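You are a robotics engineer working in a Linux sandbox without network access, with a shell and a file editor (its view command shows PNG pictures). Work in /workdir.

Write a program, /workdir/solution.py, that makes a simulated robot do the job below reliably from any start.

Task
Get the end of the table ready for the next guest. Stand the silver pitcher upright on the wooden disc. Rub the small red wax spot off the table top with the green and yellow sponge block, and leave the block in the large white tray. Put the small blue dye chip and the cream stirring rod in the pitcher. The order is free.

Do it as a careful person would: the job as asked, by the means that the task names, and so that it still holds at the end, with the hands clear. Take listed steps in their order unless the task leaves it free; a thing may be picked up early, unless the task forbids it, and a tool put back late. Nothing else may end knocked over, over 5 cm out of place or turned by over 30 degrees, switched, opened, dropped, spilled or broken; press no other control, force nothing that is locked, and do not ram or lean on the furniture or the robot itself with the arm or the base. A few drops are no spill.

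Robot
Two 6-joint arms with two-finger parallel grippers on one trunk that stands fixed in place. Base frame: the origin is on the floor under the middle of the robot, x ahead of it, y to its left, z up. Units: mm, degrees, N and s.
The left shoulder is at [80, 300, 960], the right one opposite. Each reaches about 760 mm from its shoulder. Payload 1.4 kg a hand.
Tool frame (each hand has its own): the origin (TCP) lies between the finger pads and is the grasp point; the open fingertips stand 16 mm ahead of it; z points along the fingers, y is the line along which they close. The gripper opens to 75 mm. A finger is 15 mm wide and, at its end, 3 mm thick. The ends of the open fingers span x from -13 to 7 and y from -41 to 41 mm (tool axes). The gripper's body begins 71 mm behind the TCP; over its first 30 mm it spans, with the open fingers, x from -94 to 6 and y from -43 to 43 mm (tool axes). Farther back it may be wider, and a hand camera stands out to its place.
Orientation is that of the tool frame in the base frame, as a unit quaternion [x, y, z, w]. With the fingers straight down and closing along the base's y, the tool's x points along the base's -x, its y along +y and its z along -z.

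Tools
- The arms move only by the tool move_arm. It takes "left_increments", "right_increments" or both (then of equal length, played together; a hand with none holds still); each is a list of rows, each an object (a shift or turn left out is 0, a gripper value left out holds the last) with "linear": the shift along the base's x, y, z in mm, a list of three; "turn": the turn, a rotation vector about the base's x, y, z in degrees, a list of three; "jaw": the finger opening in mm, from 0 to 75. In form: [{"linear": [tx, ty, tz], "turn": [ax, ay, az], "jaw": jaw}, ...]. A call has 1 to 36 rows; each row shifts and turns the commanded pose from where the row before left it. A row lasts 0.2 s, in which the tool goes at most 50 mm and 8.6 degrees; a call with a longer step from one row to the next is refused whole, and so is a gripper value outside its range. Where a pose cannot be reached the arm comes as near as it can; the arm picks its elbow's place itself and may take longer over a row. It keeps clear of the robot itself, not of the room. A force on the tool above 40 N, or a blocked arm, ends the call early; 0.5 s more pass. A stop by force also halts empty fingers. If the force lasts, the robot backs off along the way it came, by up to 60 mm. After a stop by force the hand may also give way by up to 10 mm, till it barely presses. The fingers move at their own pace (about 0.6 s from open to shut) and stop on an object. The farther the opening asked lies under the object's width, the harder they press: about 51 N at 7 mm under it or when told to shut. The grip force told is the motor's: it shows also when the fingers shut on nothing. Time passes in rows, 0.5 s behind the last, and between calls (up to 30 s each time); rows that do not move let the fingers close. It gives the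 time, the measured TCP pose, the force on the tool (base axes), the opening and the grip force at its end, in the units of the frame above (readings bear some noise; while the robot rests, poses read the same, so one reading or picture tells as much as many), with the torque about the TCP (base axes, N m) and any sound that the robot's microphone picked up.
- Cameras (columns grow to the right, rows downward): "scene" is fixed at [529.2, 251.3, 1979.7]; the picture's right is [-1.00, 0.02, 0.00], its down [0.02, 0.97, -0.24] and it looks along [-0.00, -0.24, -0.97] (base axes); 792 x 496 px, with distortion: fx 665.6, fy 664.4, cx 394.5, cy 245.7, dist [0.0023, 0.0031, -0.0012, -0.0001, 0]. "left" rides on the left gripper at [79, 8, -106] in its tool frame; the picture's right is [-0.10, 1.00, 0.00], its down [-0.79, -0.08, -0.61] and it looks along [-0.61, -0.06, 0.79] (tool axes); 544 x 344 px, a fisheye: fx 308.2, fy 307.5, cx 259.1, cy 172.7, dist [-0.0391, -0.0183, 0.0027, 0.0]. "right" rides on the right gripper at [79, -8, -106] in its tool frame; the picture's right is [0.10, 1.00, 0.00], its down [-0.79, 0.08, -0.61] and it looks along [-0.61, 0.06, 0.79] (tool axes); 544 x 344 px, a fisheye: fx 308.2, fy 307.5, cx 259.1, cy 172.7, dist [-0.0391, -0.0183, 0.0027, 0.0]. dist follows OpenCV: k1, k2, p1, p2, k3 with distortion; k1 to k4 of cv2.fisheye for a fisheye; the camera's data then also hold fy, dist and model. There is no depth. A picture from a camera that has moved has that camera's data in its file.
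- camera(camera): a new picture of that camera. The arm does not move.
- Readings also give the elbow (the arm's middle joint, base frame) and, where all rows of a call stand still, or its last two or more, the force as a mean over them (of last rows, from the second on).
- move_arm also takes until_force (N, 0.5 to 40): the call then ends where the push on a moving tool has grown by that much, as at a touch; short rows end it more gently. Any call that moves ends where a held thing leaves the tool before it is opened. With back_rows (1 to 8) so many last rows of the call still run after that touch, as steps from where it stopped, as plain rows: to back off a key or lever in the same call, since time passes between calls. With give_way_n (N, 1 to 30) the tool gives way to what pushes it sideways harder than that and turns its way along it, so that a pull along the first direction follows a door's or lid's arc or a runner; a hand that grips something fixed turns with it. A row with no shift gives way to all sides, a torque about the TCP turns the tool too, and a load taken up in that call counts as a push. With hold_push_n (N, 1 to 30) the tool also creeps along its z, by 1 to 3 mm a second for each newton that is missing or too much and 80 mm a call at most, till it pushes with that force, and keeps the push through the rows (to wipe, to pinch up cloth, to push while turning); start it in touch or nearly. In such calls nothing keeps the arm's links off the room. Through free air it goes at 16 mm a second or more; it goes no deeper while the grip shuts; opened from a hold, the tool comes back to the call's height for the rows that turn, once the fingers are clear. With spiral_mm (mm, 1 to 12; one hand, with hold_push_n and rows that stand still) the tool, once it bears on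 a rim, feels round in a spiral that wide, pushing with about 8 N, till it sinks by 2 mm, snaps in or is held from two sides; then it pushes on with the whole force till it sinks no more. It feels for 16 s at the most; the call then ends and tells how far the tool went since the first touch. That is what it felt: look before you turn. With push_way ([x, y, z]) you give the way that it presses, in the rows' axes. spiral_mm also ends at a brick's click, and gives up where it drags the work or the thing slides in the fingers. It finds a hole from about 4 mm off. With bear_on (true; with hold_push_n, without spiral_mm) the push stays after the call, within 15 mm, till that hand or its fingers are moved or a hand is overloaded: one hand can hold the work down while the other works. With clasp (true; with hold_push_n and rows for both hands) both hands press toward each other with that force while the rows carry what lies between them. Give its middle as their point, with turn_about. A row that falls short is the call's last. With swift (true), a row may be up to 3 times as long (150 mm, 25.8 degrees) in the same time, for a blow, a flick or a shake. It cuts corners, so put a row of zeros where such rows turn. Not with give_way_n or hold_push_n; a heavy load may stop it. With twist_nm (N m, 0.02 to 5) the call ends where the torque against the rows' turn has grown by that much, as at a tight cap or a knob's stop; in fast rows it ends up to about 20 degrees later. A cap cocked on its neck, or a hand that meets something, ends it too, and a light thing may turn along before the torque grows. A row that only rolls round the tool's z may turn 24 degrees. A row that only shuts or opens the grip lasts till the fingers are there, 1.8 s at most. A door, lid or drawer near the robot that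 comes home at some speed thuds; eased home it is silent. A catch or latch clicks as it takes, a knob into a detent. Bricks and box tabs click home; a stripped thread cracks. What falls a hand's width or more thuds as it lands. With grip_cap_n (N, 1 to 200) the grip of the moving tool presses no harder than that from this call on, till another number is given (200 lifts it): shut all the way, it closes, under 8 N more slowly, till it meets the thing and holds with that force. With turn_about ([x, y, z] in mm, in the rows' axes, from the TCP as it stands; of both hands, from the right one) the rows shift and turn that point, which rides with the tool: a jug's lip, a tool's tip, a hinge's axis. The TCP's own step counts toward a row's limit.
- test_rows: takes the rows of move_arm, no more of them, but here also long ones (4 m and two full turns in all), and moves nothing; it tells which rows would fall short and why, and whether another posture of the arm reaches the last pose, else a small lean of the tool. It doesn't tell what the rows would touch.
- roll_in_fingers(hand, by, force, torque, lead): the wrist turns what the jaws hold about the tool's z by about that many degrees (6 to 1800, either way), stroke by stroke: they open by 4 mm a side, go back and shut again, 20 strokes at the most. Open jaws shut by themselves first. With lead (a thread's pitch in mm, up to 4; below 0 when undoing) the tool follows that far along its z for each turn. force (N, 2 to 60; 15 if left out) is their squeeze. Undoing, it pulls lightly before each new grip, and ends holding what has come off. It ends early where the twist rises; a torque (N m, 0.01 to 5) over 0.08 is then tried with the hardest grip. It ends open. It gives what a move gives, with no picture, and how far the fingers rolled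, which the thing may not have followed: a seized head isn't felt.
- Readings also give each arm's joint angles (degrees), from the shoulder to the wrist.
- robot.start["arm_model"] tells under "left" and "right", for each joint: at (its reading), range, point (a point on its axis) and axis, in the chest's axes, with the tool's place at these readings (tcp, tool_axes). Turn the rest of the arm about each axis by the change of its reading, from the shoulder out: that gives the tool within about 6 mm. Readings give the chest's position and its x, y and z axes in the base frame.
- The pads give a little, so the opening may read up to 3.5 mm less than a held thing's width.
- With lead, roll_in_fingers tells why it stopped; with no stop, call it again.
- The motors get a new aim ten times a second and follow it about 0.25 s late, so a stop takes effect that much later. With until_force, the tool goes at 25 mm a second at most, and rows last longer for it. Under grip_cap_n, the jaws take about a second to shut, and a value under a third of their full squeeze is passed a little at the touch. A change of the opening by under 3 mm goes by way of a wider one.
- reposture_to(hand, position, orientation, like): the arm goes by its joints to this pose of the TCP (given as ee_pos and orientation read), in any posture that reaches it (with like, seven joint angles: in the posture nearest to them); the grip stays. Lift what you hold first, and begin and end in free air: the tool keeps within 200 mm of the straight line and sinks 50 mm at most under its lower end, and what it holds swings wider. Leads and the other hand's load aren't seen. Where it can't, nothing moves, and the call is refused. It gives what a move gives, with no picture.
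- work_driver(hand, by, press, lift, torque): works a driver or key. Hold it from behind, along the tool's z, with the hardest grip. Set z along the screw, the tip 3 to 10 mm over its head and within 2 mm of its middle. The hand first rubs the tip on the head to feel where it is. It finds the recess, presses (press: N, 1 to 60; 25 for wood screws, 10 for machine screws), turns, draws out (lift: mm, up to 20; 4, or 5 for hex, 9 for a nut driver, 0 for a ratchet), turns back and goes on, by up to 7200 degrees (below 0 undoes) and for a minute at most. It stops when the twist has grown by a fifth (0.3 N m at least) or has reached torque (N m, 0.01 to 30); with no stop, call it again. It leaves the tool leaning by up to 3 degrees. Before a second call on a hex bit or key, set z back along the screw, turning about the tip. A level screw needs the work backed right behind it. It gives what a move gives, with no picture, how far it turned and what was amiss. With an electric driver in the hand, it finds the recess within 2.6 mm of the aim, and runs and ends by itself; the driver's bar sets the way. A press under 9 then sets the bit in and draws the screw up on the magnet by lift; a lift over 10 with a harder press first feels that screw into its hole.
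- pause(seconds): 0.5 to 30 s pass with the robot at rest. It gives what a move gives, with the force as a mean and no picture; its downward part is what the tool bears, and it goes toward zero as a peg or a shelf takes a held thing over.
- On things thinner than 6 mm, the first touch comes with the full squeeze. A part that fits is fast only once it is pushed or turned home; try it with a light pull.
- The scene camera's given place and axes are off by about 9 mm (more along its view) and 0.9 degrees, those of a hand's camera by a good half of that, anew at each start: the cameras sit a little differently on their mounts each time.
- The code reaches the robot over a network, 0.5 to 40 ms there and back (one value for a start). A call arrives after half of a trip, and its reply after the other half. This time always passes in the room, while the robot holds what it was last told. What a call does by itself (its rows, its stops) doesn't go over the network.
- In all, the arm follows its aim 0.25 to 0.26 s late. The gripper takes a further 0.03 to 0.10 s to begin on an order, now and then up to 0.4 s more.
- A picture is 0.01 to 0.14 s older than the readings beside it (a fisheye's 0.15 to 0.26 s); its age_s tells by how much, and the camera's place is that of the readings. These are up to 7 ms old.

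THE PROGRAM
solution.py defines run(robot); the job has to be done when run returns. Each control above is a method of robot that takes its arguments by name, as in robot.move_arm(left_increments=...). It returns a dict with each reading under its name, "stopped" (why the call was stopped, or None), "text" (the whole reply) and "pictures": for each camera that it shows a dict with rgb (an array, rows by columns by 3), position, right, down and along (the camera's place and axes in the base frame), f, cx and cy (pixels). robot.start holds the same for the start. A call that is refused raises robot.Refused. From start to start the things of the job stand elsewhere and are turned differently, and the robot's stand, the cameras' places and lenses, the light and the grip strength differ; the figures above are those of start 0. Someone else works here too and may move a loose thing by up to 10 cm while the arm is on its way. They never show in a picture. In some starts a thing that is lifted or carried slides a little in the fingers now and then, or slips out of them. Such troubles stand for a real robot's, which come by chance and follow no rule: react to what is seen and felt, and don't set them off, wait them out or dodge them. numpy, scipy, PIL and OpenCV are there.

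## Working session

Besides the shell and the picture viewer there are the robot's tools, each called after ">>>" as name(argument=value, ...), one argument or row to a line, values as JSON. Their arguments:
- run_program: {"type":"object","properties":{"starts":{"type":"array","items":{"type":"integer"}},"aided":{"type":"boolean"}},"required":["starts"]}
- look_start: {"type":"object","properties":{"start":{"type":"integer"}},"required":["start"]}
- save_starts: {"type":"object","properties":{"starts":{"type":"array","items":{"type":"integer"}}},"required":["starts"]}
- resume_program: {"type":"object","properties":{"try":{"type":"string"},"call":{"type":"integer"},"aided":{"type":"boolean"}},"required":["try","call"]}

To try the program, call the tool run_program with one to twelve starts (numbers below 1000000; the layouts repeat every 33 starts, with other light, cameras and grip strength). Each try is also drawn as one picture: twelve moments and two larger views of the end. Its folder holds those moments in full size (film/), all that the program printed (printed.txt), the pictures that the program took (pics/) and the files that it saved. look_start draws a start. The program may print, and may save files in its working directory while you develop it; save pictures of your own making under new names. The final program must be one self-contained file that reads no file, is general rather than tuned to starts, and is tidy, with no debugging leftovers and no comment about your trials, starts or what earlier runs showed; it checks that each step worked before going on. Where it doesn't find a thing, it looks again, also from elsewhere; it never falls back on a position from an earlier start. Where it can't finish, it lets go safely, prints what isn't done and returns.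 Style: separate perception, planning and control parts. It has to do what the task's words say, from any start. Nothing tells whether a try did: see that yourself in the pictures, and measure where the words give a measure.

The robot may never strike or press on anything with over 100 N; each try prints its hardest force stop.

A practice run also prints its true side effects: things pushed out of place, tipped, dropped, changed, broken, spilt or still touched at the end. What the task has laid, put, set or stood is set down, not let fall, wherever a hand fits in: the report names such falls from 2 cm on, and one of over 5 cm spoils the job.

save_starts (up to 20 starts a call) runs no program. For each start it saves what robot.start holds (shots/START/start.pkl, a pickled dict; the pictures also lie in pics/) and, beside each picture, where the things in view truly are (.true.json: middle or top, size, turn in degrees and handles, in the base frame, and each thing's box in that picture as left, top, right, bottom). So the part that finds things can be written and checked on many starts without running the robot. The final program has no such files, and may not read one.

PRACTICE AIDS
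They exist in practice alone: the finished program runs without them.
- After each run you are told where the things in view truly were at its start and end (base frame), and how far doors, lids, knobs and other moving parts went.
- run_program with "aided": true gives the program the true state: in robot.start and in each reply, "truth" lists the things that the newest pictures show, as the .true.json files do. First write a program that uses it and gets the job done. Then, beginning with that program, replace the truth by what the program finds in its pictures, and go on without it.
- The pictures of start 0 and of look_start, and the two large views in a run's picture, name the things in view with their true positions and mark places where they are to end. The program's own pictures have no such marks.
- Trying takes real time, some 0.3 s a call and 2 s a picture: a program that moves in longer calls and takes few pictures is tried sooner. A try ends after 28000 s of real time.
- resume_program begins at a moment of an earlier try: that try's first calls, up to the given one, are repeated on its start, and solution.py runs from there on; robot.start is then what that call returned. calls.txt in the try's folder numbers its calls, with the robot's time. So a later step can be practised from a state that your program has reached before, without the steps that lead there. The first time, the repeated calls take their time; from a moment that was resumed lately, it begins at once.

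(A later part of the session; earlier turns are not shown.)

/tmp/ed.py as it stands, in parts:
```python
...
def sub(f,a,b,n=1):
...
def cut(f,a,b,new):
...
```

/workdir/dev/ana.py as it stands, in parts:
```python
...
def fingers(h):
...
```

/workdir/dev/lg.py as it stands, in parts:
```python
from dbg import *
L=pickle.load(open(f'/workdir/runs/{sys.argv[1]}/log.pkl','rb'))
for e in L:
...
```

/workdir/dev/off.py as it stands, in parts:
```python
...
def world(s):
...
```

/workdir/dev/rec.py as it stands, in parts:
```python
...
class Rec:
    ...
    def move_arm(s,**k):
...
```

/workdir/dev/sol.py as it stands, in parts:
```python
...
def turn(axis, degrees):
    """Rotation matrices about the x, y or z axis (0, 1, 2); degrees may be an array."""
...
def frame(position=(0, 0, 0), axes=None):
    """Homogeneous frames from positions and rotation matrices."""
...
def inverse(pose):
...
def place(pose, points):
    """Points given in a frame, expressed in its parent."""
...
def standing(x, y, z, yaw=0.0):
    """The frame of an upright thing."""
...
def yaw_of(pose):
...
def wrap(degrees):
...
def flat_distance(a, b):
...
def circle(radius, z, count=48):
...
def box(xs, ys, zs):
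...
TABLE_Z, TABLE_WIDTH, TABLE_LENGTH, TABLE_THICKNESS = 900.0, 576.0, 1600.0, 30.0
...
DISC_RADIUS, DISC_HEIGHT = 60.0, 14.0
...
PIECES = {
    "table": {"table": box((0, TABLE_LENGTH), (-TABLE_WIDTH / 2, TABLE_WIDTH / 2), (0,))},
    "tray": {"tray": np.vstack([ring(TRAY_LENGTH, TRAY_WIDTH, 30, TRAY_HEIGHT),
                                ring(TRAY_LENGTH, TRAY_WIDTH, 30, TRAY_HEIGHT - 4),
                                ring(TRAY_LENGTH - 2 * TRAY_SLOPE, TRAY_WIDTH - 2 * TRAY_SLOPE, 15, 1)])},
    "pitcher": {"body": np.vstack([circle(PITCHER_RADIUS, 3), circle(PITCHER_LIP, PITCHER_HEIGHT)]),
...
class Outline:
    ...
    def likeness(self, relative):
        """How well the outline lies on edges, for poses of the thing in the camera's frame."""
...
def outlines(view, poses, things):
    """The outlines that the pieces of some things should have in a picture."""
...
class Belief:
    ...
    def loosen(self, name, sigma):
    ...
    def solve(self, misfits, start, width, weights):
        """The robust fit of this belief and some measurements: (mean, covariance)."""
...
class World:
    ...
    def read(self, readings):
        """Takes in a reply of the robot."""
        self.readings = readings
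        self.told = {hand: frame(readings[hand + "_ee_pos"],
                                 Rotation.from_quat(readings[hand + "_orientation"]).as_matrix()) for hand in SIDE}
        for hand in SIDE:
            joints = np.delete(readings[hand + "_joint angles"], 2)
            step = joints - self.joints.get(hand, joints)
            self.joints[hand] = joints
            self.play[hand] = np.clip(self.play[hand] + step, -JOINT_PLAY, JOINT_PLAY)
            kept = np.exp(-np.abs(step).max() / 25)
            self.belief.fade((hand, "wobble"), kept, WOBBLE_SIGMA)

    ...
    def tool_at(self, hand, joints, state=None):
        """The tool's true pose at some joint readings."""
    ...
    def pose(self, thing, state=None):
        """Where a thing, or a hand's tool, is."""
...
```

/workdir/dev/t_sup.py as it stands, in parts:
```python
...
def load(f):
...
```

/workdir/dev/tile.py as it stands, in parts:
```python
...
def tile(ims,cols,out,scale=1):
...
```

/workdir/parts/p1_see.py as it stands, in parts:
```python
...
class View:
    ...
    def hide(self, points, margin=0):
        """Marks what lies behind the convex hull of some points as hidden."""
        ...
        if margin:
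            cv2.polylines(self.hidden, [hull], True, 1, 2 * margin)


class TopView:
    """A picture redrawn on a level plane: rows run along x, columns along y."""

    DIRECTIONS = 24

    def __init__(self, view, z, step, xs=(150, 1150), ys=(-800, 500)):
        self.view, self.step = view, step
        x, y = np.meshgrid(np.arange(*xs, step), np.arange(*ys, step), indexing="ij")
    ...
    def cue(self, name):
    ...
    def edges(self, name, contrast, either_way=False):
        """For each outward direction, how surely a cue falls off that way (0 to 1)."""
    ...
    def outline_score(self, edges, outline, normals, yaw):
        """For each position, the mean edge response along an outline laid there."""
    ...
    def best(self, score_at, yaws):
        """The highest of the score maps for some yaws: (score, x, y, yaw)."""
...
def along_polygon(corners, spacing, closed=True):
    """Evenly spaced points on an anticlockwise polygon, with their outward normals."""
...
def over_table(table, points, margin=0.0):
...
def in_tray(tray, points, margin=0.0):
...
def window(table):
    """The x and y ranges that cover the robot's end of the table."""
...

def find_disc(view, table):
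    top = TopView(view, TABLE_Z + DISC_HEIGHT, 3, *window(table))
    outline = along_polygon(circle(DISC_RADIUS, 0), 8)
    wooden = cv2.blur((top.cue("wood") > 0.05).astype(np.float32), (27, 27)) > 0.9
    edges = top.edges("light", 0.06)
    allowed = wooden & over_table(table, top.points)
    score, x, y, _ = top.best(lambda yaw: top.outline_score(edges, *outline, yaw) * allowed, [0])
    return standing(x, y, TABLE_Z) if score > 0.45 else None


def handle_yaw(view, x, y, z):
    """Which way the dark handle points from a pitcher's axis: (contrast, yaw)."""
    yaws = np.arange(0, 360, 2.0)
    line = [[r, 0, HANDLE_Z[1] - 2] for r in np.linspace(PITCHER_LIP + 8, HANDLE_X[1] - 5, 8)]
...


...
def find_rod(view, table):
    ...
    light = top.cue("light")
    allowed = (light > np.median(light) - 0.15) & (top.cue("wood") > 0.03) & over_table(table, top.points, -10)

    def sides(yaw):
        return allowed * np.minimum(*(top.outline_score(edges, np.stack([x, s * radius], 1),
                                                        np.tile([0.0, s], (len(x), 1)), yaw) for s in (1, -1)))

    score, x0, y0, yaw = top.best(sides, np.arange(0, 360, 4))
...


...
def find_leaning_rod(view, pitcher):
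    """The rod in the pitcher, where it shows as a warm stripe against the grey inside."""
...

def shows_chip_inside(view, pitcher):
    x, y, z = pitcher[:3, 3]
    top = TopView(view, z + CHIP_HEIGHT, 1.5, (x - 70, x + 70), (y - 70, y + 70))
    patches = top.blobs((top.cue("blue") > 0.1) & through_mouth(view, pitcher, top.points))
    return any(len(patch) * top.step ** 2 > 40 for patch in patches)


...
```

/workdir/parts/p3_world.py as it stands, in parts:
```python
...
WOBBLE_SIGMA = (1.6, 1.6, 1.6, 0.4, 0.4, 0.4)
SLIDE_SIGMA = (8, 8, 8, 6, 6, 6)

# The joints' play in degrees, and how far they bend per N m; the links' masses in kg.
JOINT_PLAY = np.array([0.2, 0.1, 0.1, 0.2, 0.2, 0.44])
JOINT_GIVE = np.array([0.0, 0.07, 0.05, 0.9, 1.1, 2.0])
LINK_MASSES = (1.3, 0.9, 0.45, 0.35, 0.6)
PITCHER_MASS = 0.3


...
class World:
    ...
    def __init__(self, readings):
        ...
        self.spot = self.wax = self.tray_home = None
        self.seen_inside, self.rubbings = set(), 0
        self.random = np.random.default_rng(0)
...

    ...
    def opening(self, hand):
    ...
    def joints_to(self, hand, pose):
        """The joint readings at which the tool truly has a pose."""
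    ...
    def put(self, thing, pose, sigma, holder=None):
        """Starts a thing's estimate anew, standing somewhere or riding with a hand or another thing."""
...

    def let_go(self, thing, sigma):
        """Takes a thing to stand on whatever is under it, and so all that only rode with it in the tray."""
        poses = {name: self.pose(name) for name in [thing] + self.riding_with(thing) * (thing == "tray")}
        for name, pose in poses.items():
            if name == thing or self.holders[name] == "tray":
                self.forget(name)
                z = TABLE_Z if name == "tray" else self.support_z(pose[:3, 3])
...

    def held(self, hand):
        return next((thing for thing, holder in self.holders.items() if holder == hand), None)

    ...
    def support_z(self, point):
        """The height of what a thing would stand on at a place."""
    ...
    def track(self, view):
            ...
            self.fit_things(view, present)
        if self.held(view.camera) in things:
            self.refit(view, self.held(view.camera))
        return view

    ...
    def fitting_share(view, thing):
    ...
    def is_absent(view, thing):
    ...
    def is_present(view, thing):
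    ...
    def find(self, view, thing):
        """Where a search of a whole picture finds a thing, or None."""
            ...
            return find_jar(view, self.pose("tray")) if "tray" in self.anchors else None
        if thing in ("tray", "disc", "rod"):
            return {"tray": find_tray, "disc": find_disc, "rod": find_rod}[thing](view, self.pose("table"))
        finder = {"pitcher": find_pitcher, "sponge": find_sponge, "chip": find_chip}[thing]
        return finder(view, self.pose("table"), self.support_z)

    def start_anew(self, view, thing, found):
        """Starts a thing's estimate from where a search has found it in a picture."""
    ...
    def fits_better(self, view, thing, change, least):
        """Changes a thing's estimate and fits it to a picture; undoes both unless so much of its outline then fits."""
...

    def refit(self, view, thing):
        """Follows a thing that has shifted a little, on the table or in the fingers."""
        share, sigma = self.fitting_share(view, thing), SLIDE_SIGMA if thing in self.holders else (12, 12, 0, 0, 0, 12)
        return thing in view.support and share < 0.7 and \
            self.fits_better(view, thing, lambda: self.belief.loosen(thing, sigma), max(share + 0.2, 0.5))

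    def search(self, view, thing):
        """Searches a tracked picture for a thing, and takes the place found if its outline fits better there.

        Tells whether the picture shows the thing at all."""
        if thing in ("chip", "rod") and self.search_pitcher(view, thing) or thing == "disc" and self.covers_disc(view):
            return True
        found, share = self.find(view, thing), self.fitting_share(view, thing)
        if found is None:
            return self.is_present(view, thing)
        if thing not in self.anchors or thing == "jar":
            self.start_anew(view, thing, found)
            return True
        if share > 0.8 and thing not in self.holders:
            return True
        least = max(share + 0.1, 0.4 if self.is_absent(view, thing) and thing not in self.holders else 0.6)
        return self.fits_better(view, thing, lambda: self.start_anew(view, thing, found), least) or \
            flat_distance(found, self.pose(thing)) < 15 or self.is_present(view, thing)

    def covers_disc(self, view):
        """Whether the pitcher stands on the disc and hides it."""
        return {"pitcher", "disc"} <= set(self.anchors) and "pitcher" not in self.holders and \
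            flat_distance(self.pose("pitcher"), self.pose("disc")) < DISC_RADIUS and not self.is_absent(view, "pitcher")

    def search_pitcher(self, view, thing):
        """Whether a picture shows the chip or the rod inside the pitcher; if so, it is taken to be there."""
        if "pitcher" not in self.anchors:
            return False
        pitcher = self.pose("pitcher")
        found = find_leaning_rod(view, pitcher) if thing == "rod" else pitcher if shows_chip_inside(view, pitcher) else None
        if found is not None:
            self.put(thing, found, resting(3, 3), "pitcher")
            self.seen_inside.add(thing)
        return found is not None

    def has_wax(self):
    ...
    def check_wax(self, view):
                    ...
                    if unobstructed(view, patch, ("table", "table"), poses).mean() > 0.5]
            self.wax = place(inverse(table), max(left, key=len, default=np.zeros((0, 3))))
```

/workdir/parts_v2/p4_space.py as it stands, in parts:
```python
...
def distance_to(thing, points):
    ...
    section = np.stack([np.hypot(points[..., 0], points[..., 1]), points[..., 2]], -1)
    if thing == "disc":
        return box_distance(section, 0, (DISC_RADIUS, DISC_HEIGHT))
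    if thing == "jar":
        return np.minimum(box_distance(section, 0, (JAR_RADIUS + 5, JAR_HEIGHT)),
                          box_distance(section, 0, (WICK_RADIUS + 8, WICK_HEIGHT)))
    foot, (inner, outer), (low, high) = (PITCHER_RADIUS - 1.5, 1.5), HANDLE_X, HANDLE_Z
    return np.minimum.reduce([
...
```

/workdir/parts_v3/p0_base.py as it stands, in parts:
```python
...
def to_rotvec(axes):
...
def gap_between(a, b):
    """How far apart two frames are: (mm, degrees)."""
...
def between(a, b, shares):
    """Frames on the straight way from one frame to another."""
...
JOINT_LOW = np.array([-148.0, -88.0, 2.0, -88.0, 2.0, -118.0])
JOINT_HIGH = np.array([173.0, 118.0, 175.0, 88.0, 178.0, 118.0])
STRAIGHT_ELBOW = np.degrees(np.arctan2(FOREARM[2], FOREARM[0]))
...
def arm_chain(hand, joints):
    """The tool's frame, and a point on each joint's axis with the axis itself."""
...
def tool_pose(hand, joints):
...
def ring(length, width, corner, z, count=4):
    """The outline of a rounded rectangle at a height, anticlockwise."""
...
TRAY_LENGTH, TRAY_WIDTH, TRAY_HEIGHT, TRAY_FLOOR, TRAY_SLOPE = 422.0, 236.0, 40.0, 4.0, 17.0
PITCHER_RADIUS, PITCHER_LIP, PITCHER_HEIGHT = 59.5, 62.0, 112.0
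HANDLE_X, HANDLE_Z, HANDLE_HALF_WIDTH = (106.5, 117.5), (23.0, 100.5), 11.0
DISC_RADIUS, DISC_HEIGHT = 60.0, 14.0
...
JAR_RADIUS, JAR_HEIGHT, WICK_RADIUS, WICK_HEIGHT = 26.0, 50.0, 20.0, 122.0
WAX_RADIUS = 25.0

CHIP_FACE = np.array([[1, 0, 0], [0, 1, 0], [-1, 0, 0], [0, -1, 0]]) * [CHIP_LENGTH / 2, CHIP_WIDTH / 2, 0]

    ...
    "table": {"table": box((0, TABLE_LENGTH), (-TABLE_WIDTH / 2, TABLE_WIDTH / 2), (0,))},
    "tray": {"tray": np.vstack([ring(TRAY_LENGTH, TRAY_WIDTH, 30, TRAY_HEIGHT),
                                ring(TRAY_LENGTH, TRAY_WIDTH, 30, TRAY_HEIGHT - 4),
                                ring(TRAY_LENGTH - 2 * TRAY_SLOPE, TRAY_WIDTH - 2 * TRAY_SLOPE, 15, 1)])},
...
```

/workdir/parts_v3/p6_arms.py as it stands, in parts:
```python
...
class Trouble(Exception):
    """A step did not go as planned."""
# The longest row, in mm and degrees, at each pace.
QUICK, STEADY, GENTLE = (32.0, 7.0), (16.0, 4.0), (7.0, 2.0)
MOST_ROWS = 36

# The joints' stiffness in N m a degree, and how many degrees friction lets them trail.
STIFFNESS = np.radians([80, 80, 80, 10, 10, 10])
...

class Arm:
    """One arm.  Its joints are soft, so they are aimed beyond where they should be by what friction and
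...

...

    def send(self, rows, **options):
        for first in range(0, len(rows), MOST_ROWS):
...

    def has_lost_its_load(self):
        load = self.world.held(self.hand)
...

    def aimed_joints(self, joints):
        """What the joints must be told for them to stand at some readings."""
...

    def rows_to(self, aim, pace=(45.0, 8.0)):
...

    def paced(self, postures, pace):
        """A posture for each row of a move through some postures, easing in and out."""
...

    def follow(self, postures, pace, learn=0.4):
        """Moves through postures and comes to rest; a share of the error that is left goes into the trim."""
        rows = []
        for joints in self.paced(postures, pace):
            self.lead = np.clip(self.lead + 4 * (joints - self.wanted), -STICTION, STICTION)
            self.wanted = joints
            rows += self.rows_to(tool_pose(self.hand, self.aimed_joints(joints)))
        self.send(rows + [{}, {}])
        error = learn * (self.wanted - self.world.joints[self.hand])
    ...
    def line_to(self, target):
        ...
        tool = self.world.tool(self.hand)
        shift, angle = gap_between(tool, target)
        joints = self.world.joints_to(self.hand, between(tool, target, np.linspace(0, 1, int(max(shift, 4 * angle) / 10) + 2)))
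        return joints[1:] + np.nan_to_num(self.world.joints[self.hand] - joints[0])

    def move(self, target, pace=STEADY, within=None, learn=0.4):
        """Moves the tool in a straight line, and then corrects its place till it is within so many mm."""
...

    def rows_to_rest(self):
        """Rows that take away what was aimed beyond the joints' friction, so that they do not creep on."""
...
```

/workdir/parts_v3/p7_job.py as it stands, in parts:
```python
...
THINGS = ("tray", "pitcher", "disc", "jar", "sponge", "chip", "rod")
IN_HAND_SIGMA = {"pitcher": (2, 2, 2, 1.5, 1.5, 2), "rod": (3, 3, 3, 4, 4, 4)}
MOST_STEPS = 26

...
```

```bash
cd /workdir; grep -h "STEP\|after:\|With" runs/013_start4109/full.txt | cut -c1-150 | tail -22; echo; for r in runs/013_* runs/012_*; do grep "after:" $r/full.txt | tail -1 | sed 's/.*inside//' | cut -c1-60; done; cat dev/ed.py dev/t_sup.py dev/t_first.py dev/both.sh
```

```text
   after: pit(-5,-1,-0) dis(-5,-0,-1) tra(-6,5,0) chi(-5,0,1) rod(-5,1,-0) spo(-6,4,0) jar(-4,5,-0) inside set() wax 0 
STEP #402 t893 tray>table 0.3 r/37
With the tray: the right arm was stopped: stopped in row 3 (right hand): the held thing left the tool; the commanded pose is now the measured one.
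   after: pit(-5,-1,-0) dis(-5,0,-1) tra(-5,5,0) chi(-5,1,1) rod(-5,2,-0) spo(-6,4,0) jar(-4,6,0) inside set() wax 0 
STEP #422 t935 tray>table 0.3 r/27
   after: pit(-5,1,-0) dis(-6,2,-1) tra(-4,7,0) chi(-5,2,1) rod(-6,2,-0) spo(-7,7,0) inside set() wax 0 
STEP #440 t974 tray>table 0.3 r/27
   after: pit(-6,1,-0) dis(-6,2,-1) tra(-5,6,0) chi(-6,2,1) rod(-7,3,-0) spo(-7,7,0) inside set() wax 0 
STEP #457 t1009 tray>table 0.3 r/27
   after: pit(-7,3,-0) dis(-7,4,-1) tra(-6,10,0) chi(-7,3,1) rod(-8,4,-0) spo(-6,10,0) inside set() wax 0 
STEP #473 t1043 tray>table 0.3 r/27
   after: pit(-7,5,-0) dis(-8,6,-1) tra(-6,12,0) chi(-7,5,1) rod(-9,5,-0) spo(-5,12,0) inside set() wax 0 
STEP #490 t1078 tray>table 0.3 r/27
   after: pit(-8,7,-0) dis(-9,7,-1) tra(-5,15,0) chi(-8,6,1) rod(-10,5,-0) spo(-5,15,0) inside set() wax 0 
STEP #511 t1118 tray>table 0.3 r/27
   after: pit(-9,9,0) dis(-9,9,-1) tra(-5,17,0) chi(-8,7,1) rod(-10,6,-0) spo(-4,17,0) inside set() wax 0 
STEP #529 t1154 tray>table 0.3 r/27
   after: pit(-10,10,0) dis(-10,10,-1) tra(-5,19,0) chi(-9,9,1) rod(-11,7,-0) spo(-4,19,0) inside set() wax 0 
STEP #547 t1189 tray>table 0.3 r/27
   after: pit(-10,12,0) dis(-11,12,-1) tra(-5,21,0) chi(-10,10,1) rod(-12,8,-0) spo(-3,21,0) inside set() wax 0 
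STEP #563 t1222 tray>table 0.3 r/27
   after: pit(-11,13,0) dis(-11,13,-1) tra(-4,21,0) chi(-10,10,1) rod(-13,8,-0) spo(-4,22,0) inside set() wax 0 

 {'chip', 'rod'} wax 0 offdisc 11
 {'chip', 'rod'} wax 0 
 {'chip', 'rod'} wax 0 offdisc 2
 {'rod', 'chip'} wax 630 
 {'chip', 'rod'} wax 0 offdisc 2
 {'chip', 'rod'} wax 0 
 set() wax 0 
 set() wax 0 
 {'rod', 'chip'} wax 0 
 {'chip', 'rod'} wax 0 
 set() wax 621 
 set() wax 0 
 {'chip', 'rod'} wax 0 
 {'rod', 'chip'} wax 0 
 {'rod', 'chip'} wax 0 
 {'chip', 'rod'} wax 0 offdisc 8
 {'rod', 'chip'} wax 0 
 {'rod'} wax 0 
import re
def sub(f,a,b,n=1):
    p='/workdir/parts/'+f;s=open(p).read();assert s.count(a)>=1,(f,a[:60]);assert n==0 or s.count(a)==n,(f,a[:60],s.count(a));open(p,'w').write(s.replace(a,b))
def cut(f,a,b,new):
    p='/workdir/parts/'+f;s=open(p).read();i=s.index(a);j=s.index(b,i) if b else len(s);open(p,'w').write(s[:i]+new+s[j:])
from dbg import *
import glob,collections,sol
from rec import KEY,MID
def load(f):
    W,c,p,T=pickle.load(open(f,'rb'))
    if not hasattr(W,'gains'): W.gains=collections.defaultdict(lambda:1.0)
    return W,c,p,T
if __name__=='__main__':
  fs=sorted(glob.glob('/workdir/runs/01[23]*/w*.pkl'))[::9]
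  for dl,dw,lip in eval(sys.argv[1]):
    PIECES['tray']['tray']=np.vstack([ring(TRAY_LENGTH+dl,TRAY_WIDTH+dw,30,40),ring(TRAY_LENGTH+dl,TRAY_WIDTH+dw,30,40-lip),ring(TRAY_LENGTH-34,TRAY_WIDTH-34,15,1)])
    tot=collections.defaultdict(lambda:np.zeros(2))
    for f in fs:
        W,c,p,T=load(f)
        if 'tray' not in W.anchors or 'tray' in W.holders: continue
        v=W.view(c,p);W.belief.loosen('tray',(3,3,0,0,0,.3));W.fit_things(v,[t for t in W.anchors if W.is_tracked(t)])
        tot[c=='scene']+=v.support.get('tray',(0,0))
    print(dl,dw,lip,{k:round(a/b,3) for k,(a,b) in tot.items()},flush=True)
from dbg import *
from tdet import SYM
import json
for s in eval(sys.argv[1]):
    d=pickle.load(open(f'/workdir/shots/{s}/start.pkl','rb'));T=truth(json.load(open(f'/workdir/shots/{s}/pics/000_scene.true.json'))['things'])
    W=World(d);v=W.view('scene',d['pictures']['scene']);W.search(v,'table')
    for th in THINGS: W.search(v,th)
    W.check_wax(W.track(v))
    for th in THINGS:
        if not W.search(v,th) and W.is_absent(v,th): W.forget(th)
    F=W.poses();v.support=W.support(v)
    off=np.median([F[n][:2,3]-T[n][:2,3] for n in F if n in T],0);out=[]
    for n in THINGS:
        if n not in F: out.append(n+(' NONE' if n in T or n=='jar' else ' none(hidden)'))
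        elif n in T:
            e=F[n][:2,3]-T[n][:2,3]-off;a=(yaw_of(F[n])-yaw_of(T[n])+SYM[n]/2)%SYM[n]-SYM[n]/2
            if np.hypot(*e)>12 or abs(a)>12: out.append(f"{n} WRONG {np.hypot(*e):.0f}/{a:.0f} {v.support.get(n)}")
            elif n!='jar' and W.fitting_share(v,n)<.55: out.append(f"{n} weak {v.support.get(n)}")
        elif n!='jar': out.append(f'{n} not in truth {v.support.get(n)}')
    if W.spot is None: out.append('wax none')
    if out: print(s,'; '.join(out),flush=True)
#!/bin/bash
cd /workdir/dev; export OMP_NUM_THREADS=1 OPENBLAS_NUM_THREADS=1
python3 $1 "${2:-list(range(33))}[0::2]" "${@:3}" > /tmp/a.txt 2>&1 & python3 $1 "${2:-list(range(33))}[1::2]" "${@:3}" > /tmp/b.txt 2>&1; wait; cat /tmp/a.txt /tmp/b.txt | sort -n -s
```

```bash
cd /workdir/dev; cat > /tmp/q.py <<'E'
import sys; sys.path.insert(0,'/workdir/dev')
from t_sup import *
last=None
for f in sorted(glob.glob('/workdir/runs/%s/w*.pkl'%sys.argv[1])):
    W,c,p,T=load(f)
    if c!='scene' or not T: continue
    t=[x for x in T if 'tray' in x['name']];j=[x for x in T if 'jar' in x['name']]
    if not t: continue
    cur=np.array(t[0]['centre'])
    if last is None or np.linalg.norm(cur-last)>2:
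        print(f[-8:],'t%.0f'%W.readings['clock'],cur,{k:t[0][k] for k in t[0] if k in('turn','yaw','tilt')},j and j[0]['centre'],'home',None if W.tray_home is None else (W.pose('table')@W.tray_home)[:2,3].round(),None if W.tray_home is None else round(yaw_of(W.pose('table')@W.tray_home)),'est','tray' in W.anchors and (W.pose('tray')[:2,3].round(),round(yaw_of(W.pose('tray')))));last=cur
E
python3 /tmp/q.py 013_start4109; grep -h "STEP" ../runs/013_start4109/full.txt | head -14; for r in 012_start2 012_start4 012_start7 013_start1030 013_start2060; do echo $r; python3 /tmp/q.py $r; done
```

```text
w001.pkl t7 [735. -94. 920.] {'yaw': -7.0, 'tilt': 0} [] home None None est False
w056.pkl t425 [ 576. -178.  920.] {'yaw': 5.0, 'tilt': 0} [537.0, -302.0, 929.0] home [730. -90.] 83 est (array([ 576., -207.]), 83)
w080.pkl t590 [ 719. -143.  920.] {'yaw': -22.0, 'tilt': 0} [629.0, -237.0, 929.0] home [731. -94.] 83 est (array([728., -98.]), 83)
w105.pkl t781 [ 721. -142.  920.] {'yaw': -22.0, 'tilt': 0} [630.0, -234.0, 929.0] home [731. -92.] 83 est (array([729., -91.]), 83)
w125.pkl t935 [ 720. -139.  920.] {'yaw': -22.0, 'tilt': 0} [631.0, -232.0, 929.0] home [731. -91.] 83 est (array([727., -93.]), 83)
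w130.pkl t974 [ 738. -125.  920.] {'yaw': -16.0, 'tilt': 0} [] home [731. -91.] 83 est (array([731., -91.]), 83)
w160.pkl t1189 [ 736. -123.  920.] {'yaw': -17.0, 'tilt': 0} [] home [732. -79.] 84 est (array([728., -81.]), 84)
w170.pkl t1257 [ 738. -122.  920.] {'yaw': -17.0, 'tilt': 0} [] home [732. -75.] 85 est (array([730., -73.]), 85)
STEP #14 t34 sponge>wax>table 0.3 r/10
STEP #45 t99 sponge>wax>table 0.3 r/10
STEP #76 t164 sponge>wax>table 0.3 r/10
STEP #107 t230 sponge>wax>table 0.3 r/10
STEP #139 t299 sponge>wax>table 0.3 r/10
STEP #170 t366 tray>table 0.3 r/37
STEP #189 t425 sponge>tray 1.8 r/30
STEP #219 t490 pitcher>disc 1.1 l/54+10
STEP #247 t547 tray>table 0.3 r/37
STEP #263 t590 tray>table 0.3 r/37
STEP #280 t627 tray>table 0.3 r/37
STEP #298 t667 tray>table 0.3 r/37
STEP #315 t704 tray>table 0.3 r/37
STEP #333 t743 tray>table 0.3 r/37
012_start2
w001.pkl t7 [ 697. -162.  920.] {'yaw': -93.0, 'tilt': 0} [] home None None est False
w014.pkl t144 [ 497. -197.  920.] {'yaw': -92.0, 'tilt': 0} [379.0, -143.0, 929.0] home [ 714. -152.] 177 est (array([ 518., -192.]), 178)
w033.pkl t346 [ 690. -156.  920.] {'yaw': -92.0, 'tilt': 0} [] home [ 715. -155.] 177 est (array([ 712., -154.]), 177)
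012_start4
w001.pkl t7 [ 653. -380.  920.] {'yaw': -53.0, 'tilt': 0} [527.0, -412.0, 929.0] home None None est False
012_start7
w001.pkl t7 [ 812. -157.  920.] {'yaw': 175.0, 'tilt': 0} [] home None None est False
w057.pkl t458 [ 686. -148.  920.] {'yaw': 172.0, 'tilt': 0} [] home [ 799. -157.] 85 est (array([ 666., -141.]), 83)
013_start1030
w001.pkl t7 [ 812. -157.  920.] {'yaw': 175.0, 'tilt': 0} [] home None None est False
w022.pkl t166 [ 814. -158.  920.] {'yaw': 176.0, 'tilt': 0} [872.0, -42.0, 929.0] home None None est (array([ 795., -158.]), 84)
w066.pkl t527 [ 693. -174.  920.] {'yaw': 157.0, 'tilt': 0} [] home [ 798. -159.] 85 est (array([ 662., -138.]), 85)
w080.pkl t621 [ 802. -164.  920.] {'yaw': 177.0, 'tilt': 0} [] home [ 798. -159.] 85 est (array([ 796., -158.]), 85)
013_start2060
w001.pkl t6 [ 709. -268.  920.] {'yaw': -93.0, 'tilt': 0} [592.0, -212.0, 929.0] home None None est False
w020.pkl t149 [ 533. -271.  920.] {'yaw': -91.0, 'tilt': 0} [414.0, -219.0, 929.0] home [ 698. -266.] 177 est (array([ 523., -275.]), 177)
w084.pkl t560 [ 699. -264.  920.] {'yaw': -92.0, 'tilt': 0} [581.0, -210.0, 929.0] home [ 698. -265.] 177 est (array([ 692., -265.]), 177)
```

```bash
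cd /workdir/dev; cat > t_slide.py <<'E'
from t_sup import *
import re,os
from scipy.optimize import least_squares
def collect():
  D=[]
  for r in sorted(glob.glob('/workdir/runs/01[1-9]_*')+glob.glob('/workdir/runs/0[2-9]*')):
    if not os.path.exists(r+'/log.pkl'): continue
    L=open(r+'/full.txt').read().split('\n');log=pickle.load(open(r+'/log.pkl','rb'))
    st=[i for i,l in enumerate(L) if l.startswith('STEP')]+[len(L)];cnt=0
    for a,b in zip(st,st[1:]):
        if ' tray>table' not in L[a]: continue
        looks=[(int(m[1]),int(m[2]),m[3]) for l in L[a:b] for m in [re.match(r'  (\d+) #(\d+) t\d+ (\w+)',l)] if m]
        n0,n1=looks[0][1],looks[-1][1]
        H=[e for e in log if n0<e['n']<n1 and e['held']=='tray']
        if not H: continue
        pre=[e for e in log if e['n']<H[0]['n']][-1];h=H[0]['h']
        k0=[k for k,n,c in looks if n<H[0]['n'] and c=='scene'];k1=[k for k,n,c in looks if n>H[-1]['n'] and c=='scene']
        if not k0 or not k1: continue
        W,_,_,T0=load(f'{r}/w{k0[-1]:03d}.pkl');_,_,_,T1=load(f'{r}/w{k1[0]:03d}.pkl')
        tr=lambda T:[t for t in T or [] if 'tray' in t['name']]
        if not tr(T0) or not tr(T1): continue
        t0,t1=tr(T0)[0],tr(T1)[0];E=W.pose('tray')
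        J=lambda e:np.delete(e['rep'][h+'_joint angles'],2)
        p0,p1=W.tool_at(h,J(pre)),W.tool_at(h,J(H[-1]))
        loc=lambda p:place(inverse(E),np.array([p]))[0][:2]
        pit=loc(W.pose('pitcher')[:3,3]);pit=pit if in_tray(E,W.pose('pitcher')[:3,3]) else None
        d=dict(r=r[14:],p=loc(p0[:3,3]),u=loc(p1[:3,3])-loc(p0[:3,3]),dyaw=wrap(yaw_of(p1)-yaw_of(p0)),pit=pit,jar=loc(W.pose('jar')[:3,3]) if 'jar' in W.anchors else None,res=np.append((np.subtract(t1['centre'],t0['centre'])@E[:3,:3])[:2],wrap(t1['yaw']-t0['yaw'])))
        cnt+=1
        if cnt<=4 or np.abs(d['res']).max()>5: D.append(d)
  return D
def sim(d,mt,mj,rho,mu,play=2):
    c=mj*(d['jar'] if d['jar'] is not None else 0)+(0 if d['pit'] is None else .3*d['pit']);c=c/(mt+mj+.3*(d['pit'] is not None))
    n0=np.array([np.sign(d['p'][0]),0]) if abs(d['p'][0])-211>abs(d['p'][1])-118 else np.array([0,np.sign(d['p'][1])])
    p=d['p'].copy();c=c+np.zeros(2);a=0;N=30;u=d['u']/N
    for _ in range(N):
        R=turn(2,a)[:2,:2];n=R@n0;t=np.array([-n[1],n[0]]);r=p-c;q=np.array([-r[1],r[0]])/rho
        M=np.eye(2)+np.outer(q,q);f=np.linalg.solve(M,u)
        if abs(f@t)>mu*abs(f@n):
            g=n*np.sign(u@n)+mu*np.sign(f@t)*t;f=g*(u@n)/(M@g@n)
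        c=c+f;a+=np.degrees(q@f/rho);p=p+u
        if _==0: c0=c-f
    return np.append(c-turn(2,a)[:2,:2]@c0,a)
if __name__=='__main__':
  D=collect()
  f=lambda x:np.concatenate([(sim(d,*x)-d['res'])*[1,1,3] for d in D])
  for x0 in ([.4,.1,180,.8],[.2,.1,130,.4]):
    s=least_squares(f,x0,bounds=([.02,0,50,.05],[3,1,400,3]),loss='soft_l1',f_scale=8,x_scale=[.1,.1,30,.2]);print(s.x,s.cost)
  for d in D: print(d['r'],'p',d['p'].round(),'u',d['u'].round(),round(d['dyaw']),'pit',None if d['pit'] is None else d['pit'].round(),'jar',None if d['jar'] is None else d['jar'].round(),'res',d['res'].round(),'sim',sim(d,*s.x).round())
E
python3 t_slide.py
```

```text
[  0.6   0.2 142.2   0.5] 1155.449127447514
[  0.6   0.2 142.2   0.5] 1155.449127482574
013_start1030 p [-80. 113.] u [  9. 138.] 0 pit None jar [119. -51.] res [-27. 119. -19.] sim [-26. 120. -16.]
013_start1030 p [-79. 116.] u [  27. -134.] 18 pit None jar [120. -50.] res [ 53. -96.  20.] sim [  56. -108.   16.]
013_start12297 p [-208.  -53.] u [-52. -22.] 1 pit [-106.   12.] jar [118. -52.] res [-52. -13.   1.] sim [-53. -16.   2.]
013_start12297 p [-210.  -47.] u [50. 16.] -1 pit None jar [120. -49.] res [44.  9. -1.] sim [51. 10. -2.]
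013_start2060 p [207.   8.] u [176.  18.] 0 pit [-106.   12.] jar [117. -47.] res [176.  13.   2.] sim [176.  14.   1.]
013_start2060 p [207.   8.] u [-172.  -15.] -1 pit None jar [118. -48.] res [-167.  -12.   -1.] sim [-171.  -19.    1.]
013_start3084 p [-205.  -19.] u [-193.   24.] 0 pit [106. -13.] jar [-116.   49.] res [-193.   15.   -3.] sim [-192.    1.   -6.]
013_start3084 p [-208.  -22.] u [192. -28.] 3 pit None jar [-120.   46.] res [182.  10.   9.] sim [177.  32.  17.]
013_start4109 p [-18. 117.] u [-138.  138.] 1 pit [107. -15.] jar [-119.   50.] res [-103.  148.   12.] sim [-102.  147.   12.]
013_start4109 p [-22. 115.] u [  91. -162.] -13 pit None jar [-118.   50.] res [  24. -145.  -27.] sim [  34. -157.  -23.]
013_start4109 p [-21. 115.] u [22. -5.] 15 pit None jar [-120.   48.] res [0. 0. 0.] sim [ 2. -5. -1.]
013_start4109 p [-22. 116.] u [23. -5.] 15 pit None jar [-120.   48.] res [1. 1. 0.] sim [ 2. -5. -1.]
013_start4109 p [-84. 113.] u [ 19. -24.] 14 pit None jar [-117.   49.] res [ 20. -12.   6.] sim [ 13. -25.  -0.]
013_start5133 p [206.   6.] u [127.  53.] -1 pit [-103.   12.] jar [117. -48.] res [129.  30.   6.] sim [129.  28.   7.]
013_start6166 p [205.   6.] u [151.  48.] -1 pit [-108.   14.] jar [118. -51.] res [152.  29.   5.] sim [152.  27.   6.]
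013_start6166 p [205.   7.] u [-150.  -30.] -5 pit None jar [120. -47.] res [-146.  -12.   -3.] sim [-150.  -18.   -3.]
013_start6166 p [205.  38.] u [48. 59.] 11 pit None jar [119. -48.] res [58. 32.  6.] sim [54. 31.  7.]
013_start7192 p [206.   8.] u [106. 119.] 0 pit [-108.   18.] jar [117. -54.] res [116.  66.  14.] sim [117.  58.  17.]
013_start7192 p [207.   9.] u [-121.  -78.] -13 pit None jar [119. -49.] res [-113.  -32.  -11.] sim [-117.  -23.  -15.]
```

```bash
cd /workdir/dev; cat > /tmp/e1.py <<'E'
import sys; sys.path.insert(0,'/workdir/dev')
from ed import *
# --- shapes
sub('p0_base.py','(23.0, 100.5), 11.0','(23.0, 100.5), 10.0')
sub('p0_base.py','''ring(TRAY_LENGTH, TRAY_WIDTH, 30, TRAY_HEIGHT),
                                ring(TRAY_LENGTH, TRAY_WIDTH, 30, TRAY_HEIGHT - 4),''','''ring(TRAY_LENGTH + 3, TRAY_WIDTH + 5, 30, TRAY_HEIGHT),
                                ring(TRAY_LENGTH + 3, TRAY_WIDTH + 5, 30, TRAY_HEIGHT - 4),''')
sub('p0_base.py','WAX_RADIUS = 25.0\n','WAX_RADIUS = 25.0\nMASSES = {"tray": 0.6, "pitcher": 0.3, "jar": 0.2}\n')
sub('p3_world.py','PITCHER_MASS = 0.3\n','')
sub('p3_world.py','PITCHER_MASS','MASSES["pitcher"]')
sub('p7_job.py','PITCHER_MASS','MASSES["pitcher"]')
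# --- arms
cut('p6_arms.py','    def send(self','    def has_lost','''    def send(self, aims, jaw=None, **options):
        """Aims the tool at some poses in turn, then sets the fingers if an opening is given, and lets all settle."""
        poses = [self.aim]
        for aim in aims:
            poses += list(steps_between(poses[-1], aim, LONGEST))
        rows = [{"linear": (b - a)[:3, 3].tolist(), "turn": to_rotvec(b[:3, :3] @ a[:3, :3].T).tolist()}
                for a, b in zip(poses, poses[1:])]
        rows += [{}, {}] if jaw is None else [{"jaw": min(float(jaw), WIDEST_OPENING)}, {}, {}]
        try:
            for first in range(0, len(rows), MOST_ROWS):
                self.play(rows[first:first + MOST_ROWS], poses[min(first + MOST_ROWS, len(poses) - 1)], options)
                if jaw is None and self.has_lost_its_load():
                    raise Trouble(f"the {self.world.held(self.hand)} has slipped out of the fingers")
        except Trouble:
            self.wanted, self.lead = self.world.joints[self.hand], np.zeros(6)
            raise

    def play(self, rows, aim, options):
        """One call of the robot, whose rows end at an aim; a stop leaves the aim where the tool is."""
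        try:
            reply = self.robot.move_arm(**{self.hand + "_increments": rows}, **options)
        except self.robot.Refused as refusal:
            raise Trouble(f"a move was refused: {refusal}")
        self.world.read(reply)
        self.aim = self.world.told[self.hand] if reply["stopped"] else aim
        if reply["stopped"]:
            raise Trouble(f"the {self.hand} arm was stopped: {reply['stopped']}")

''')
cut('p6_arms.py','    def aimed_joints','    def paced','''    def aim_for(self, joints):
        """The pose that the tool must be told for the joints to stand at some readings."""
        tool, points, axes = arm_chain(self.hand, joints)
        torque = (np.cross(place(tool, self.lever[None]) - points, self.force / 1000) * axes).sum(-1)
        aimed = joints + self.lead + self.trim + torque / STIFFNESS + (0 if self.load_trim is None else self.load_trim)
        lowest = np.maximum(JOINT_LOW, [-180, -180, STRAIGHT_ELBOW + 6, -180, -180, -180])
        return tool_pose(self.hand, np.clip(aimed, lowest, JOINT_HIGH))

''')
sub('p6_arms.py','''        rows = []
        for joints''','''        aims = []
        for joints''')
sub('p6_arms.py','''            rows += self.rows_to(tool_pose(self.hand, self.aimed_joints(joints)))
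        self.send(rows + [{}, {}])''','''            aims.append(self.aim_for(joints))
        self.send(aims)''')
cut('p6_arms.py','    def rows_to_rest',None,'''    def easing_off(self):
        """Aims that take away what was aimed beyond the joints' friction, so that they do not creep on."""
        self.lead = np.zeros(6)
        return steps_between(self.aim, self.aim_for(self.wanted), GENTLE)

    def relax(self):
        """Eases off till the tool pushes on nothing."""
        self.force, self.load_trim = np.zeros(3), None
        self.send(self.easing_off())
        self.wanted = self.world.joints[self.hand]

    def set_jaws(self, opening, squeeze=200):
        """Opens or shuts the fingers, and tells the opening that they came to."""
        self.send(self.easing_off(), opening, grip_cap_n=squeeze)
        return self.world.opening(self.hand)
''')
sub('p6_arms.py','''QUICK, STEADY, GENTLE = (32.0, 7.0), (16.0, 4.0), (7.0, 2.0)
MOST_ROWS = 36
''','''LONGEST, QUICK, STEADY, GENTLE = (45.0, 8.0), (32.0, 7.0), (16.0, 4.0), (7.0, 2.0)
MOST_ROWS, WIDEST_OPENING = 36, 75.0
''')
sub('p6_arms.py','''class Arm:''','''def steps_between(start, end, pace):
    """The poses after each row of a straight move."""
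    shift, angle = gap_between(start, end)
    return between(start, end, np.linspace(0, 1, int(max(shift / pace[0], angle / pace[1])) + 2))[1:]


class Arm:''')
sub('p6_arms.py','''        shift, angle = gap_between(tool, target)
        joints = self.world.joints_to(self.hand, between(tool, target, np.linspace(0, 1, int(max(shift, 4 * angle) / 10) + 2)))
''','''        joints = self.world.joints_to(self.hand, np.vstack([tool[None], steps_between(tool, target, (10, 2.5))]))
''')
E
python3 /tmp/e1.py; grep -h "NOTE" ../runs/01[23]*/full.txt | cut -c1-330 | sed 's/#[0-9]* //' | sort | uniq -c | sort -rn | head -20
```

```text
     89    NOTE None stops so far: 3
     47    NOTE None stops so far: 4, the hardest at 40 N
      1    NOTE stopped in row 9 (right hand): the held thing left the tool; the commanded pose is now the measured one stopped in row 9 (right hand): the held thing left the tool; the commanded pose is now the measured one
      1    NOTE stopped in row 8 (right hand): the held thing left the tool; the commanded pose is now the measured one stopped in row 8 (right hand): the held thing left the tool; the commanded pose is now the measured one
      1    NOTE stopped in row 8 (left hand): the arm was blocked; the commanded pose is now the measured one stops so far: 1 / stopped in row 8 (left hand): the arm was blocked; the commanded pose is now the measured one
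      1    NOTE stopped in row 5 (right hand): the force on the tool passed its limit at 40 N (the readings are from after the stop); the commanded pose is now the measured one stops so far: 1, the hardest at 40 N / stopped in row 5 (right hand): the force on the tool passed its limit at 40 N (the readings are from after the stop);
      1    NOTE stopped in row 5 (left hand): the arm was blocked; the commanded pose is now the measured one stops so far: 2 / stopped in row 5 (left hand): the arm was blocked; the commanded pose is now the measured one
      1    NOTE stopped in row 4 (left hand): the arm was blocked; the commanded pose is now the measured one stops so far: 3 / stopped in row 4 (left hand): the arm was blocked; the commanded pose is now the measured one
      1    NOTE stopped in row 3 (right hand): the held thing left the tool; the commanded pose is now the measured one stopped in row 3 (right hand): the held thing left the tool; the commanded pose is now the measured one
      1    NOTE stopped in row 3 (left hand): the force on the tool passed its limit at 40 N (the readings are from after the stop); the commanded pose is now the measured one stops so far: 4, the hardest at 40 N / stopped in row 3 (left hand): the force on the tool passed its limit at 40 N (the readings are from after the stop); t
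      1    NOTE stopped in row 13 (right hand): the held thing left the tool; the commanded pose is now the measured one stopped in row 13 (right hand): the held thing left the tool; the commanded pose is now the measured one
      1    NOTE None heard: thud
```

```bash
cd /workdir/dev; cat > /tmp/q2.py <<'E'
import sys; sys.path.insert(0,'/workdir/dev')
from t_sup import *
for r in sorted(glob.glob('/workdir/runs/013*')):
    log=pickle.load(open(r+'/log.pkl','rb'))
    for i,e in enumerate(log):
        if e['rep']['stopped']:
            o='left' if e['h']=='right' else 'right'
            print(r[-9:],e['n'],e['rep']['stopped'][:70],[np.round(np.subtract(log[j]['rep'][o+'_ee_pos'],log[i-1]['rep'][o+'_ee_pos']),1).tolist() for j in (i,min(i+1,len(log)-1))], np.round(np.subtract(log[i-1]['rep'][o+'_ee_pos'],[x for x in log[:i] if x['h']==o][-1]['aim'][:3,3]),1))
E
python3 /tmp/q2.py
```

```text
tart10246 69 stopped in row 9 (right hand): the held thing left the tool; the comma [[0.1, -0.4, 0.1], [0.1, -0.4, 0.0]] [-1.  -0.8  0.3]
tart11272 118 stopped in row 8 (left hand): the arm was blocked; the commanded pose  [[0.2, 0.2, 0.0], [0.3, 0.3, 0.0]] [ 2.7  1.  -2.2]
tart11272 119 stopped in row 5 (left hand): the arm was blocked; the commanded pose  [[0.1, 0.1, 0.0], [0.0, 0.1, 0.0]] [ 2.9  1.2 -2.2]
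tart11272 120 stopped in row 4 (left hand): the arm was blocked; the commanded pose  [[-0.1, 0.0, 0.0], [-0.1, 0.0, 0.0]] [ 3.   1.3 -2.2]
tart11272 245 stopped in row 3 (left hand): the force on the tool passed its limit a [[0.0, 0.0, 0.0], [0.0, 0.0, 0.0]] [ 0.7  2.1 -1.3]
start4109 415 stopped in row 3 (right hand): the held thing left the tool; the comma [[0.1, -0.1, -0.1], [0.1, -0.1, -0.1]] [ 1.5 -0.6 -0.2]
start5133 84 stopped in row 8 (right hand): the held thing left the tool; the comma [[-0.2, 0.3, 0.1], [0.0, 0.0, 0.0]] [ 1.6 -0.9  0.9]
start9220 92 stopped in row 13 (right hand): the held thing left the tool; the comm [[0.0, 0.0, 0.0], [0.0, 0.0, 0.0]] [-1.   1.1 -1. ]
start9220 136 stopped in row 5 (right hand): the force on the tool passed its limit  [[0.0, 0.0, 0.0], [0.0, 0.0, 0.0]] [-1.   1.1 -1.1]
```

```bash
cd /workdir/dev; cat > /tmp/e2.py <<'E'
import sys; sys.path.insert(0,'/workdir/dev')
from ed import *
# --- finders
cut('p1_see.py','def find_disc','def handle_yaw','''def find_disc(view, table):
    """The disc, of which a part may be hidden."""
    top = TopView(view, TABLE_Z + DISC_HEIGHT, 3, *window(table))
    outline = along_polygon(circle(DISC_RADIUS, 0), 8)
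    unlike_wood = (top.cue("wood") < 0.05) & (top.cue("light") < np.log(560)) & top.seen
    allowed = (cv2.blur(unlike_wood.astype(np.float32), (27, 27)) < 0.1) & over_table(table, top.points)
    visible = top.outline_score([top.seen] * top.DIRECTIONS, *outline, 0)
    scores = allowed * top.outline_score(top.edges("light", 0.06), *outline, 0) / (0.35 + 0.65 * visible)
    score, x, y, _ = top.best(lambda yaw: scores, [0])
    return standing(x, y, TABLE_Z) if score > 0.45 else None


''')
sub('p1_see.py','''    allowed = (light > np.median(light) - 0.15) & (top.cue("wood") > 0.03) & over_table(table, top.points, -10)

    def sides(yaw):
        return allowed * np.minimum(*(top.outline_score(edges, np.stack([x, s * radius], 1),
                                                        np.tile([0.0, s], (len(x), 1)), yaw) for s in (1, -1)))
''','''    creamy = (light > np.median(light) - 0.15) & (top.cue("wood") > 0.03)
    allowed = creamy & over_table(table, top.points, -10)

    def along(maps, side, yaw):
        return top.outline_score(maps, np.stack([x, side * radius], 1), np.tile([0.0, side], (len(x), 1)), yaw)

    def sides(yaw):
        return allowed * np.minimum(along(edges, 1, yaw), along(edges, -1, yaw)) * \\
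            along([creamy] * top.DIRECTIONS, 0, yaw)
''')
sub('p1_see.py','''            cv2.polylines(self.hidden, [hull], True, 1, 2 * margin)
''','''            cv2.polylines(self.hidden, [hull], True, 1, 2 * margin)

    def without(self, hulls):
        """A copy in which some more is marked as hidden."""
        view = copy.copy(self)
        view.hidden = self.hidden.copy()
        for points in hulls:
            view.hide(points, 2)
        return view
''')
# --- world
cut('p3_world.py','    def let_go','    def held','''    def let_go(self, thing, sigma):
        """Takes a thing to stand upright on whatever is under it."""
        pose = self.pose(thing)
        self.put(thing, standing(*pose[:2, 3], self.support_z(pose[:3, 3]), yaw_of(pose)), sigma)

''')
sub('p3_world.py','''        if self.held(view.camera) in things:
            self.refit(view, self.held(view.camera))
''','''        if self.held(view.camera) in things:
            self.follow_load(view, self.held(view.camera))
''')
sub('p3_world.py','''        if thing in ("tray", "disc", "rod"):
            return {"tray": find_tray, "disc": find_disc, "rod": find_rod}[thing](view, self.pose("table"))
''','''        if thing == "disc":
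            view = view.without(place(self.pose(name), piece) for name in ("pitcher", "sponge")
                                if name in self.anchors for piece in PIECES[name].values())
        if thing in ("tray", "disc", "rod"):
            return {"tray": find_tray, "disc": find_disc, "rod": find_rod}[thing](view, self.pose("table"))
''')
cut('p3_world.py','    def refit','    def search_pitcher','''    def refit(self, view, thing):
        """Follows a thing that has shifted a little, on the table or in the fingers."""
        share, sigma = self.fitting_share(view, thing), SLIDE_SIGMA if thing in self.holders else (12, 12, 0, 0, 0, 12)
        if thing in view.support and share < WELL_FITTING:
            self.fits_better(view, thing, lambda: self.belief.loosen(thing, sigma), max(share + 0.2, 0.5))

    def follow_load(self, view, thing):
        """Follows a load that has slid or turned between the fingers, however far."""
        self.refit(view, thing)
        if self.fitting_share(view, thing) > WELL_FITTING:
            return
        hand, poses, found = self.holders[thing], self.poses(), []
        tool, slides = self.tool(hand), frame(box(np.arange(-24, 25, 3), [0], np.arange(-24, 25, 3)))
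        for angle in range(-48, 49, 4):
            turned = frame(axes=turn(1, angle)) @ inverse(tool) @ poses[thing]
            tried = tool @ slides @ turned
            scores = sum((outline.likeness(inverse(view.pose) @ tried) for outline in
                          outlines(view, {**poses, thing: tool @ turned}, [thing])), np.zeros(len(tried)))
            found.append((scores.max(), tried[np.argmax(scores)]))
        for _, pose in sorted(found, key=lambda pair: -pair[0])[:3]:
            self.fits_better(view, thing, lambda: self.put(thing, pose, IN_HAND_SIGMA[thing], hand),
                             max(self.fitting_share(view, thing) + 0.15, 0.55))

    def search(self, view, thing, within=np.inf):
        """Searches a tracked picture for a thing, and takes the place found if its outline fits better there.

        Tells whether the picture shows the thing at all."""
        found, share = self.find(view, thing), self.fitting_share(view, thing)
        known, told_by_shape = thing in self.anchors, thing in ("pitcher", "disc", "rod")
        apart = flat_distance(found, self.pose(thing)) if known and found is not None else 0
        if found is None or apart > within:
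            return self.is_present(view, thing)
        if thing == "jar" or not (known or told_by_shape):
            self.start_anew(view, thing, found)
            return True
        if share > 0.8 and thing not in self.holders:
            return True
        vacated = not known or self.is_absent(view, thing) and thing not in self.holders
        least = max(share + 0.1, 0.35 if vacated and (within == np.inf or not told_by_shape) else 0.6)
        return self.fits_better(view, thing, lambda: self.start_anew(view, thing, found), least) or \\
            known and apart < 15 and not told_by_shape or self.is_present(view, thing)

''')
sub('p3_world.py','''        if "pitcher" not in self.anchors:
            return False
        pitcher = self.pose("pitcher")
        found = find_leaning_rod(view, pitcher) if thing == "rod" else pitcher if shows_chip_inside(view, pitcher) else None
''','''        if "pitcher" not in self.anchors or thing not in ("chip", "rod"):
            return False
        found = (find_leaning_rod if thing == "rod" else find_sunken_chip)(view, self.pose("pitcher"))
''')
sub('p1_see.py','def shows_chip_inside(view, pitcher):\n','def find_sunken_chip(view, pitcher):\n    """The pitcher\'s own pose if blue shows on its floor."""\n')
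sub('p1_see.py','    return any(len(patch) * top.step ** 2 > 40 for patch in patches)','    return pitcher if any(len(patch) * top.step ** 2 > 40 for patch in patches) else None')
sub('p3_world.py','SLIDE_SIGMA = (8, 8, 8, 6, 6, 6)\n','''SLIDE_SIGMA = (8, 8, 8, 6, 6, 6)
IN_HAND_SIGMA = {"pitcher": (2, 2, 2, 1.5, 1.5, 2), "rod": (3, 3, 3, 4, 4, 4)}
WELL_FITTING = 0.7
''')
sub('p7_job.py','IN_HAND_SIGMA = {"pitcher": (2, 2, 2, 1.5, 1.5, 2), "rod": (3, 3, 3, 4, 4, 4)}\n','')
sub('p3_world.py','self.seen_inside, self.rubbings = set(), 0','self.seen_inside, self.rubbings, self.slides, self.rubbed_unseen = set(), 0, 0, False')
sub('p3_world.py','''            self.wax = place(inverse(table), max(left, key=len, default=np.zeros((0, 3))))''','''            self.wax = place(inverse(table), max(left, key=len, default=np.zeros((0, 3))))
            self.rubbed_unseen = False''')
E
python3 /tmp/e2.py; python3 build.py; cat dbg.py | head -60; cat ov.py ovs.py
```

```text
import sys,pickle,time;sys.path.insert(0,'/workdir/dev')
from sol import *
from tdet import truth
from tile import tile
np.set_printoptions(precision=1,suppress=True,linewidth=190)
def overlay(W,v,k=1.5):
    im=cv2.resize(v.rgb[:,:,::-1],None,fx=k,fy=k,interpolation=cv2.INTER_CUBIC)
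    hid=cv2.resize(v.hidden,im.shape[1::-1]);im[hid>0]=im[hid>0]*.8+[40,0,0]
    poses=W.poses()
    for th,pose in poses.items():
        for pc in PIECES[th]:
            if pc=='foam':continue
            p,n=outline_points(v,pose,th,pc)
            if not len(p):continue
            ok=unobstructed(v,place(pose,p),(th,pc),poses);px=v.pixels(place(pose,p))
            off=find_edges(v,px,n,pc,4) if pc in EDGE_CUES else np.full(len(p),np.nan)
            for u,o,f in zip(px,ok,off):
                if o: cv2.circle(im,tuple(((u+.5)*k).astype(int)),1,(0,255,0) if abs(f)<2 else (0,0,255),-1)
    return im
def sup(v): return ' '.join(f'{k[:4]} {a}/{b}' for k,(a,b) in v.support.items())
import sys,glob,cv2,numpy as np
d=sys.argv[1];ims=[]
for k in sys.argv[2:]:
    f=glob.glob(f'/workdir/runs/{d}/o{int(k):03d}_*.jpg')[0];im=cv2.imread(f);im=cv2.resize(im,(816,516),interpolation=cv2.INTER_AREA);cv2.putText(im,k,(5,25),0,.8,(0,255,255),2);ims.append(im)
while len(ims)%2: ims.append(0*ims[0])
cv2.imwrite('/workdir/view/t.png',np.vstack([np.hstack(ims[i:i+2]) for i in range(0,len(ims),2)]))
import sys,glob,cv2,numpy as np
ims=[]
for a in sys.argv[1:]:
    d,k=a.split(':')
    f=glob.glob(f'/workdir/runs/{d}/o{int(k):03d}_*.jpg')[0];im=cv2.imread(f);im=cv2.resize(im,(816,516),interpolation=cv2.INTER_AREA);cv2.putText(im,a,(5,25),0,.7,(0,255,255),2);ims.append(im)
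while len(ims)%2: ims.append(0*ims[0])
cv2.imwrite('/workdir/view/t.png',np.vstack([np.hstack(ims[i:i+2]) for i in range(0,len(ims),2)]))
```

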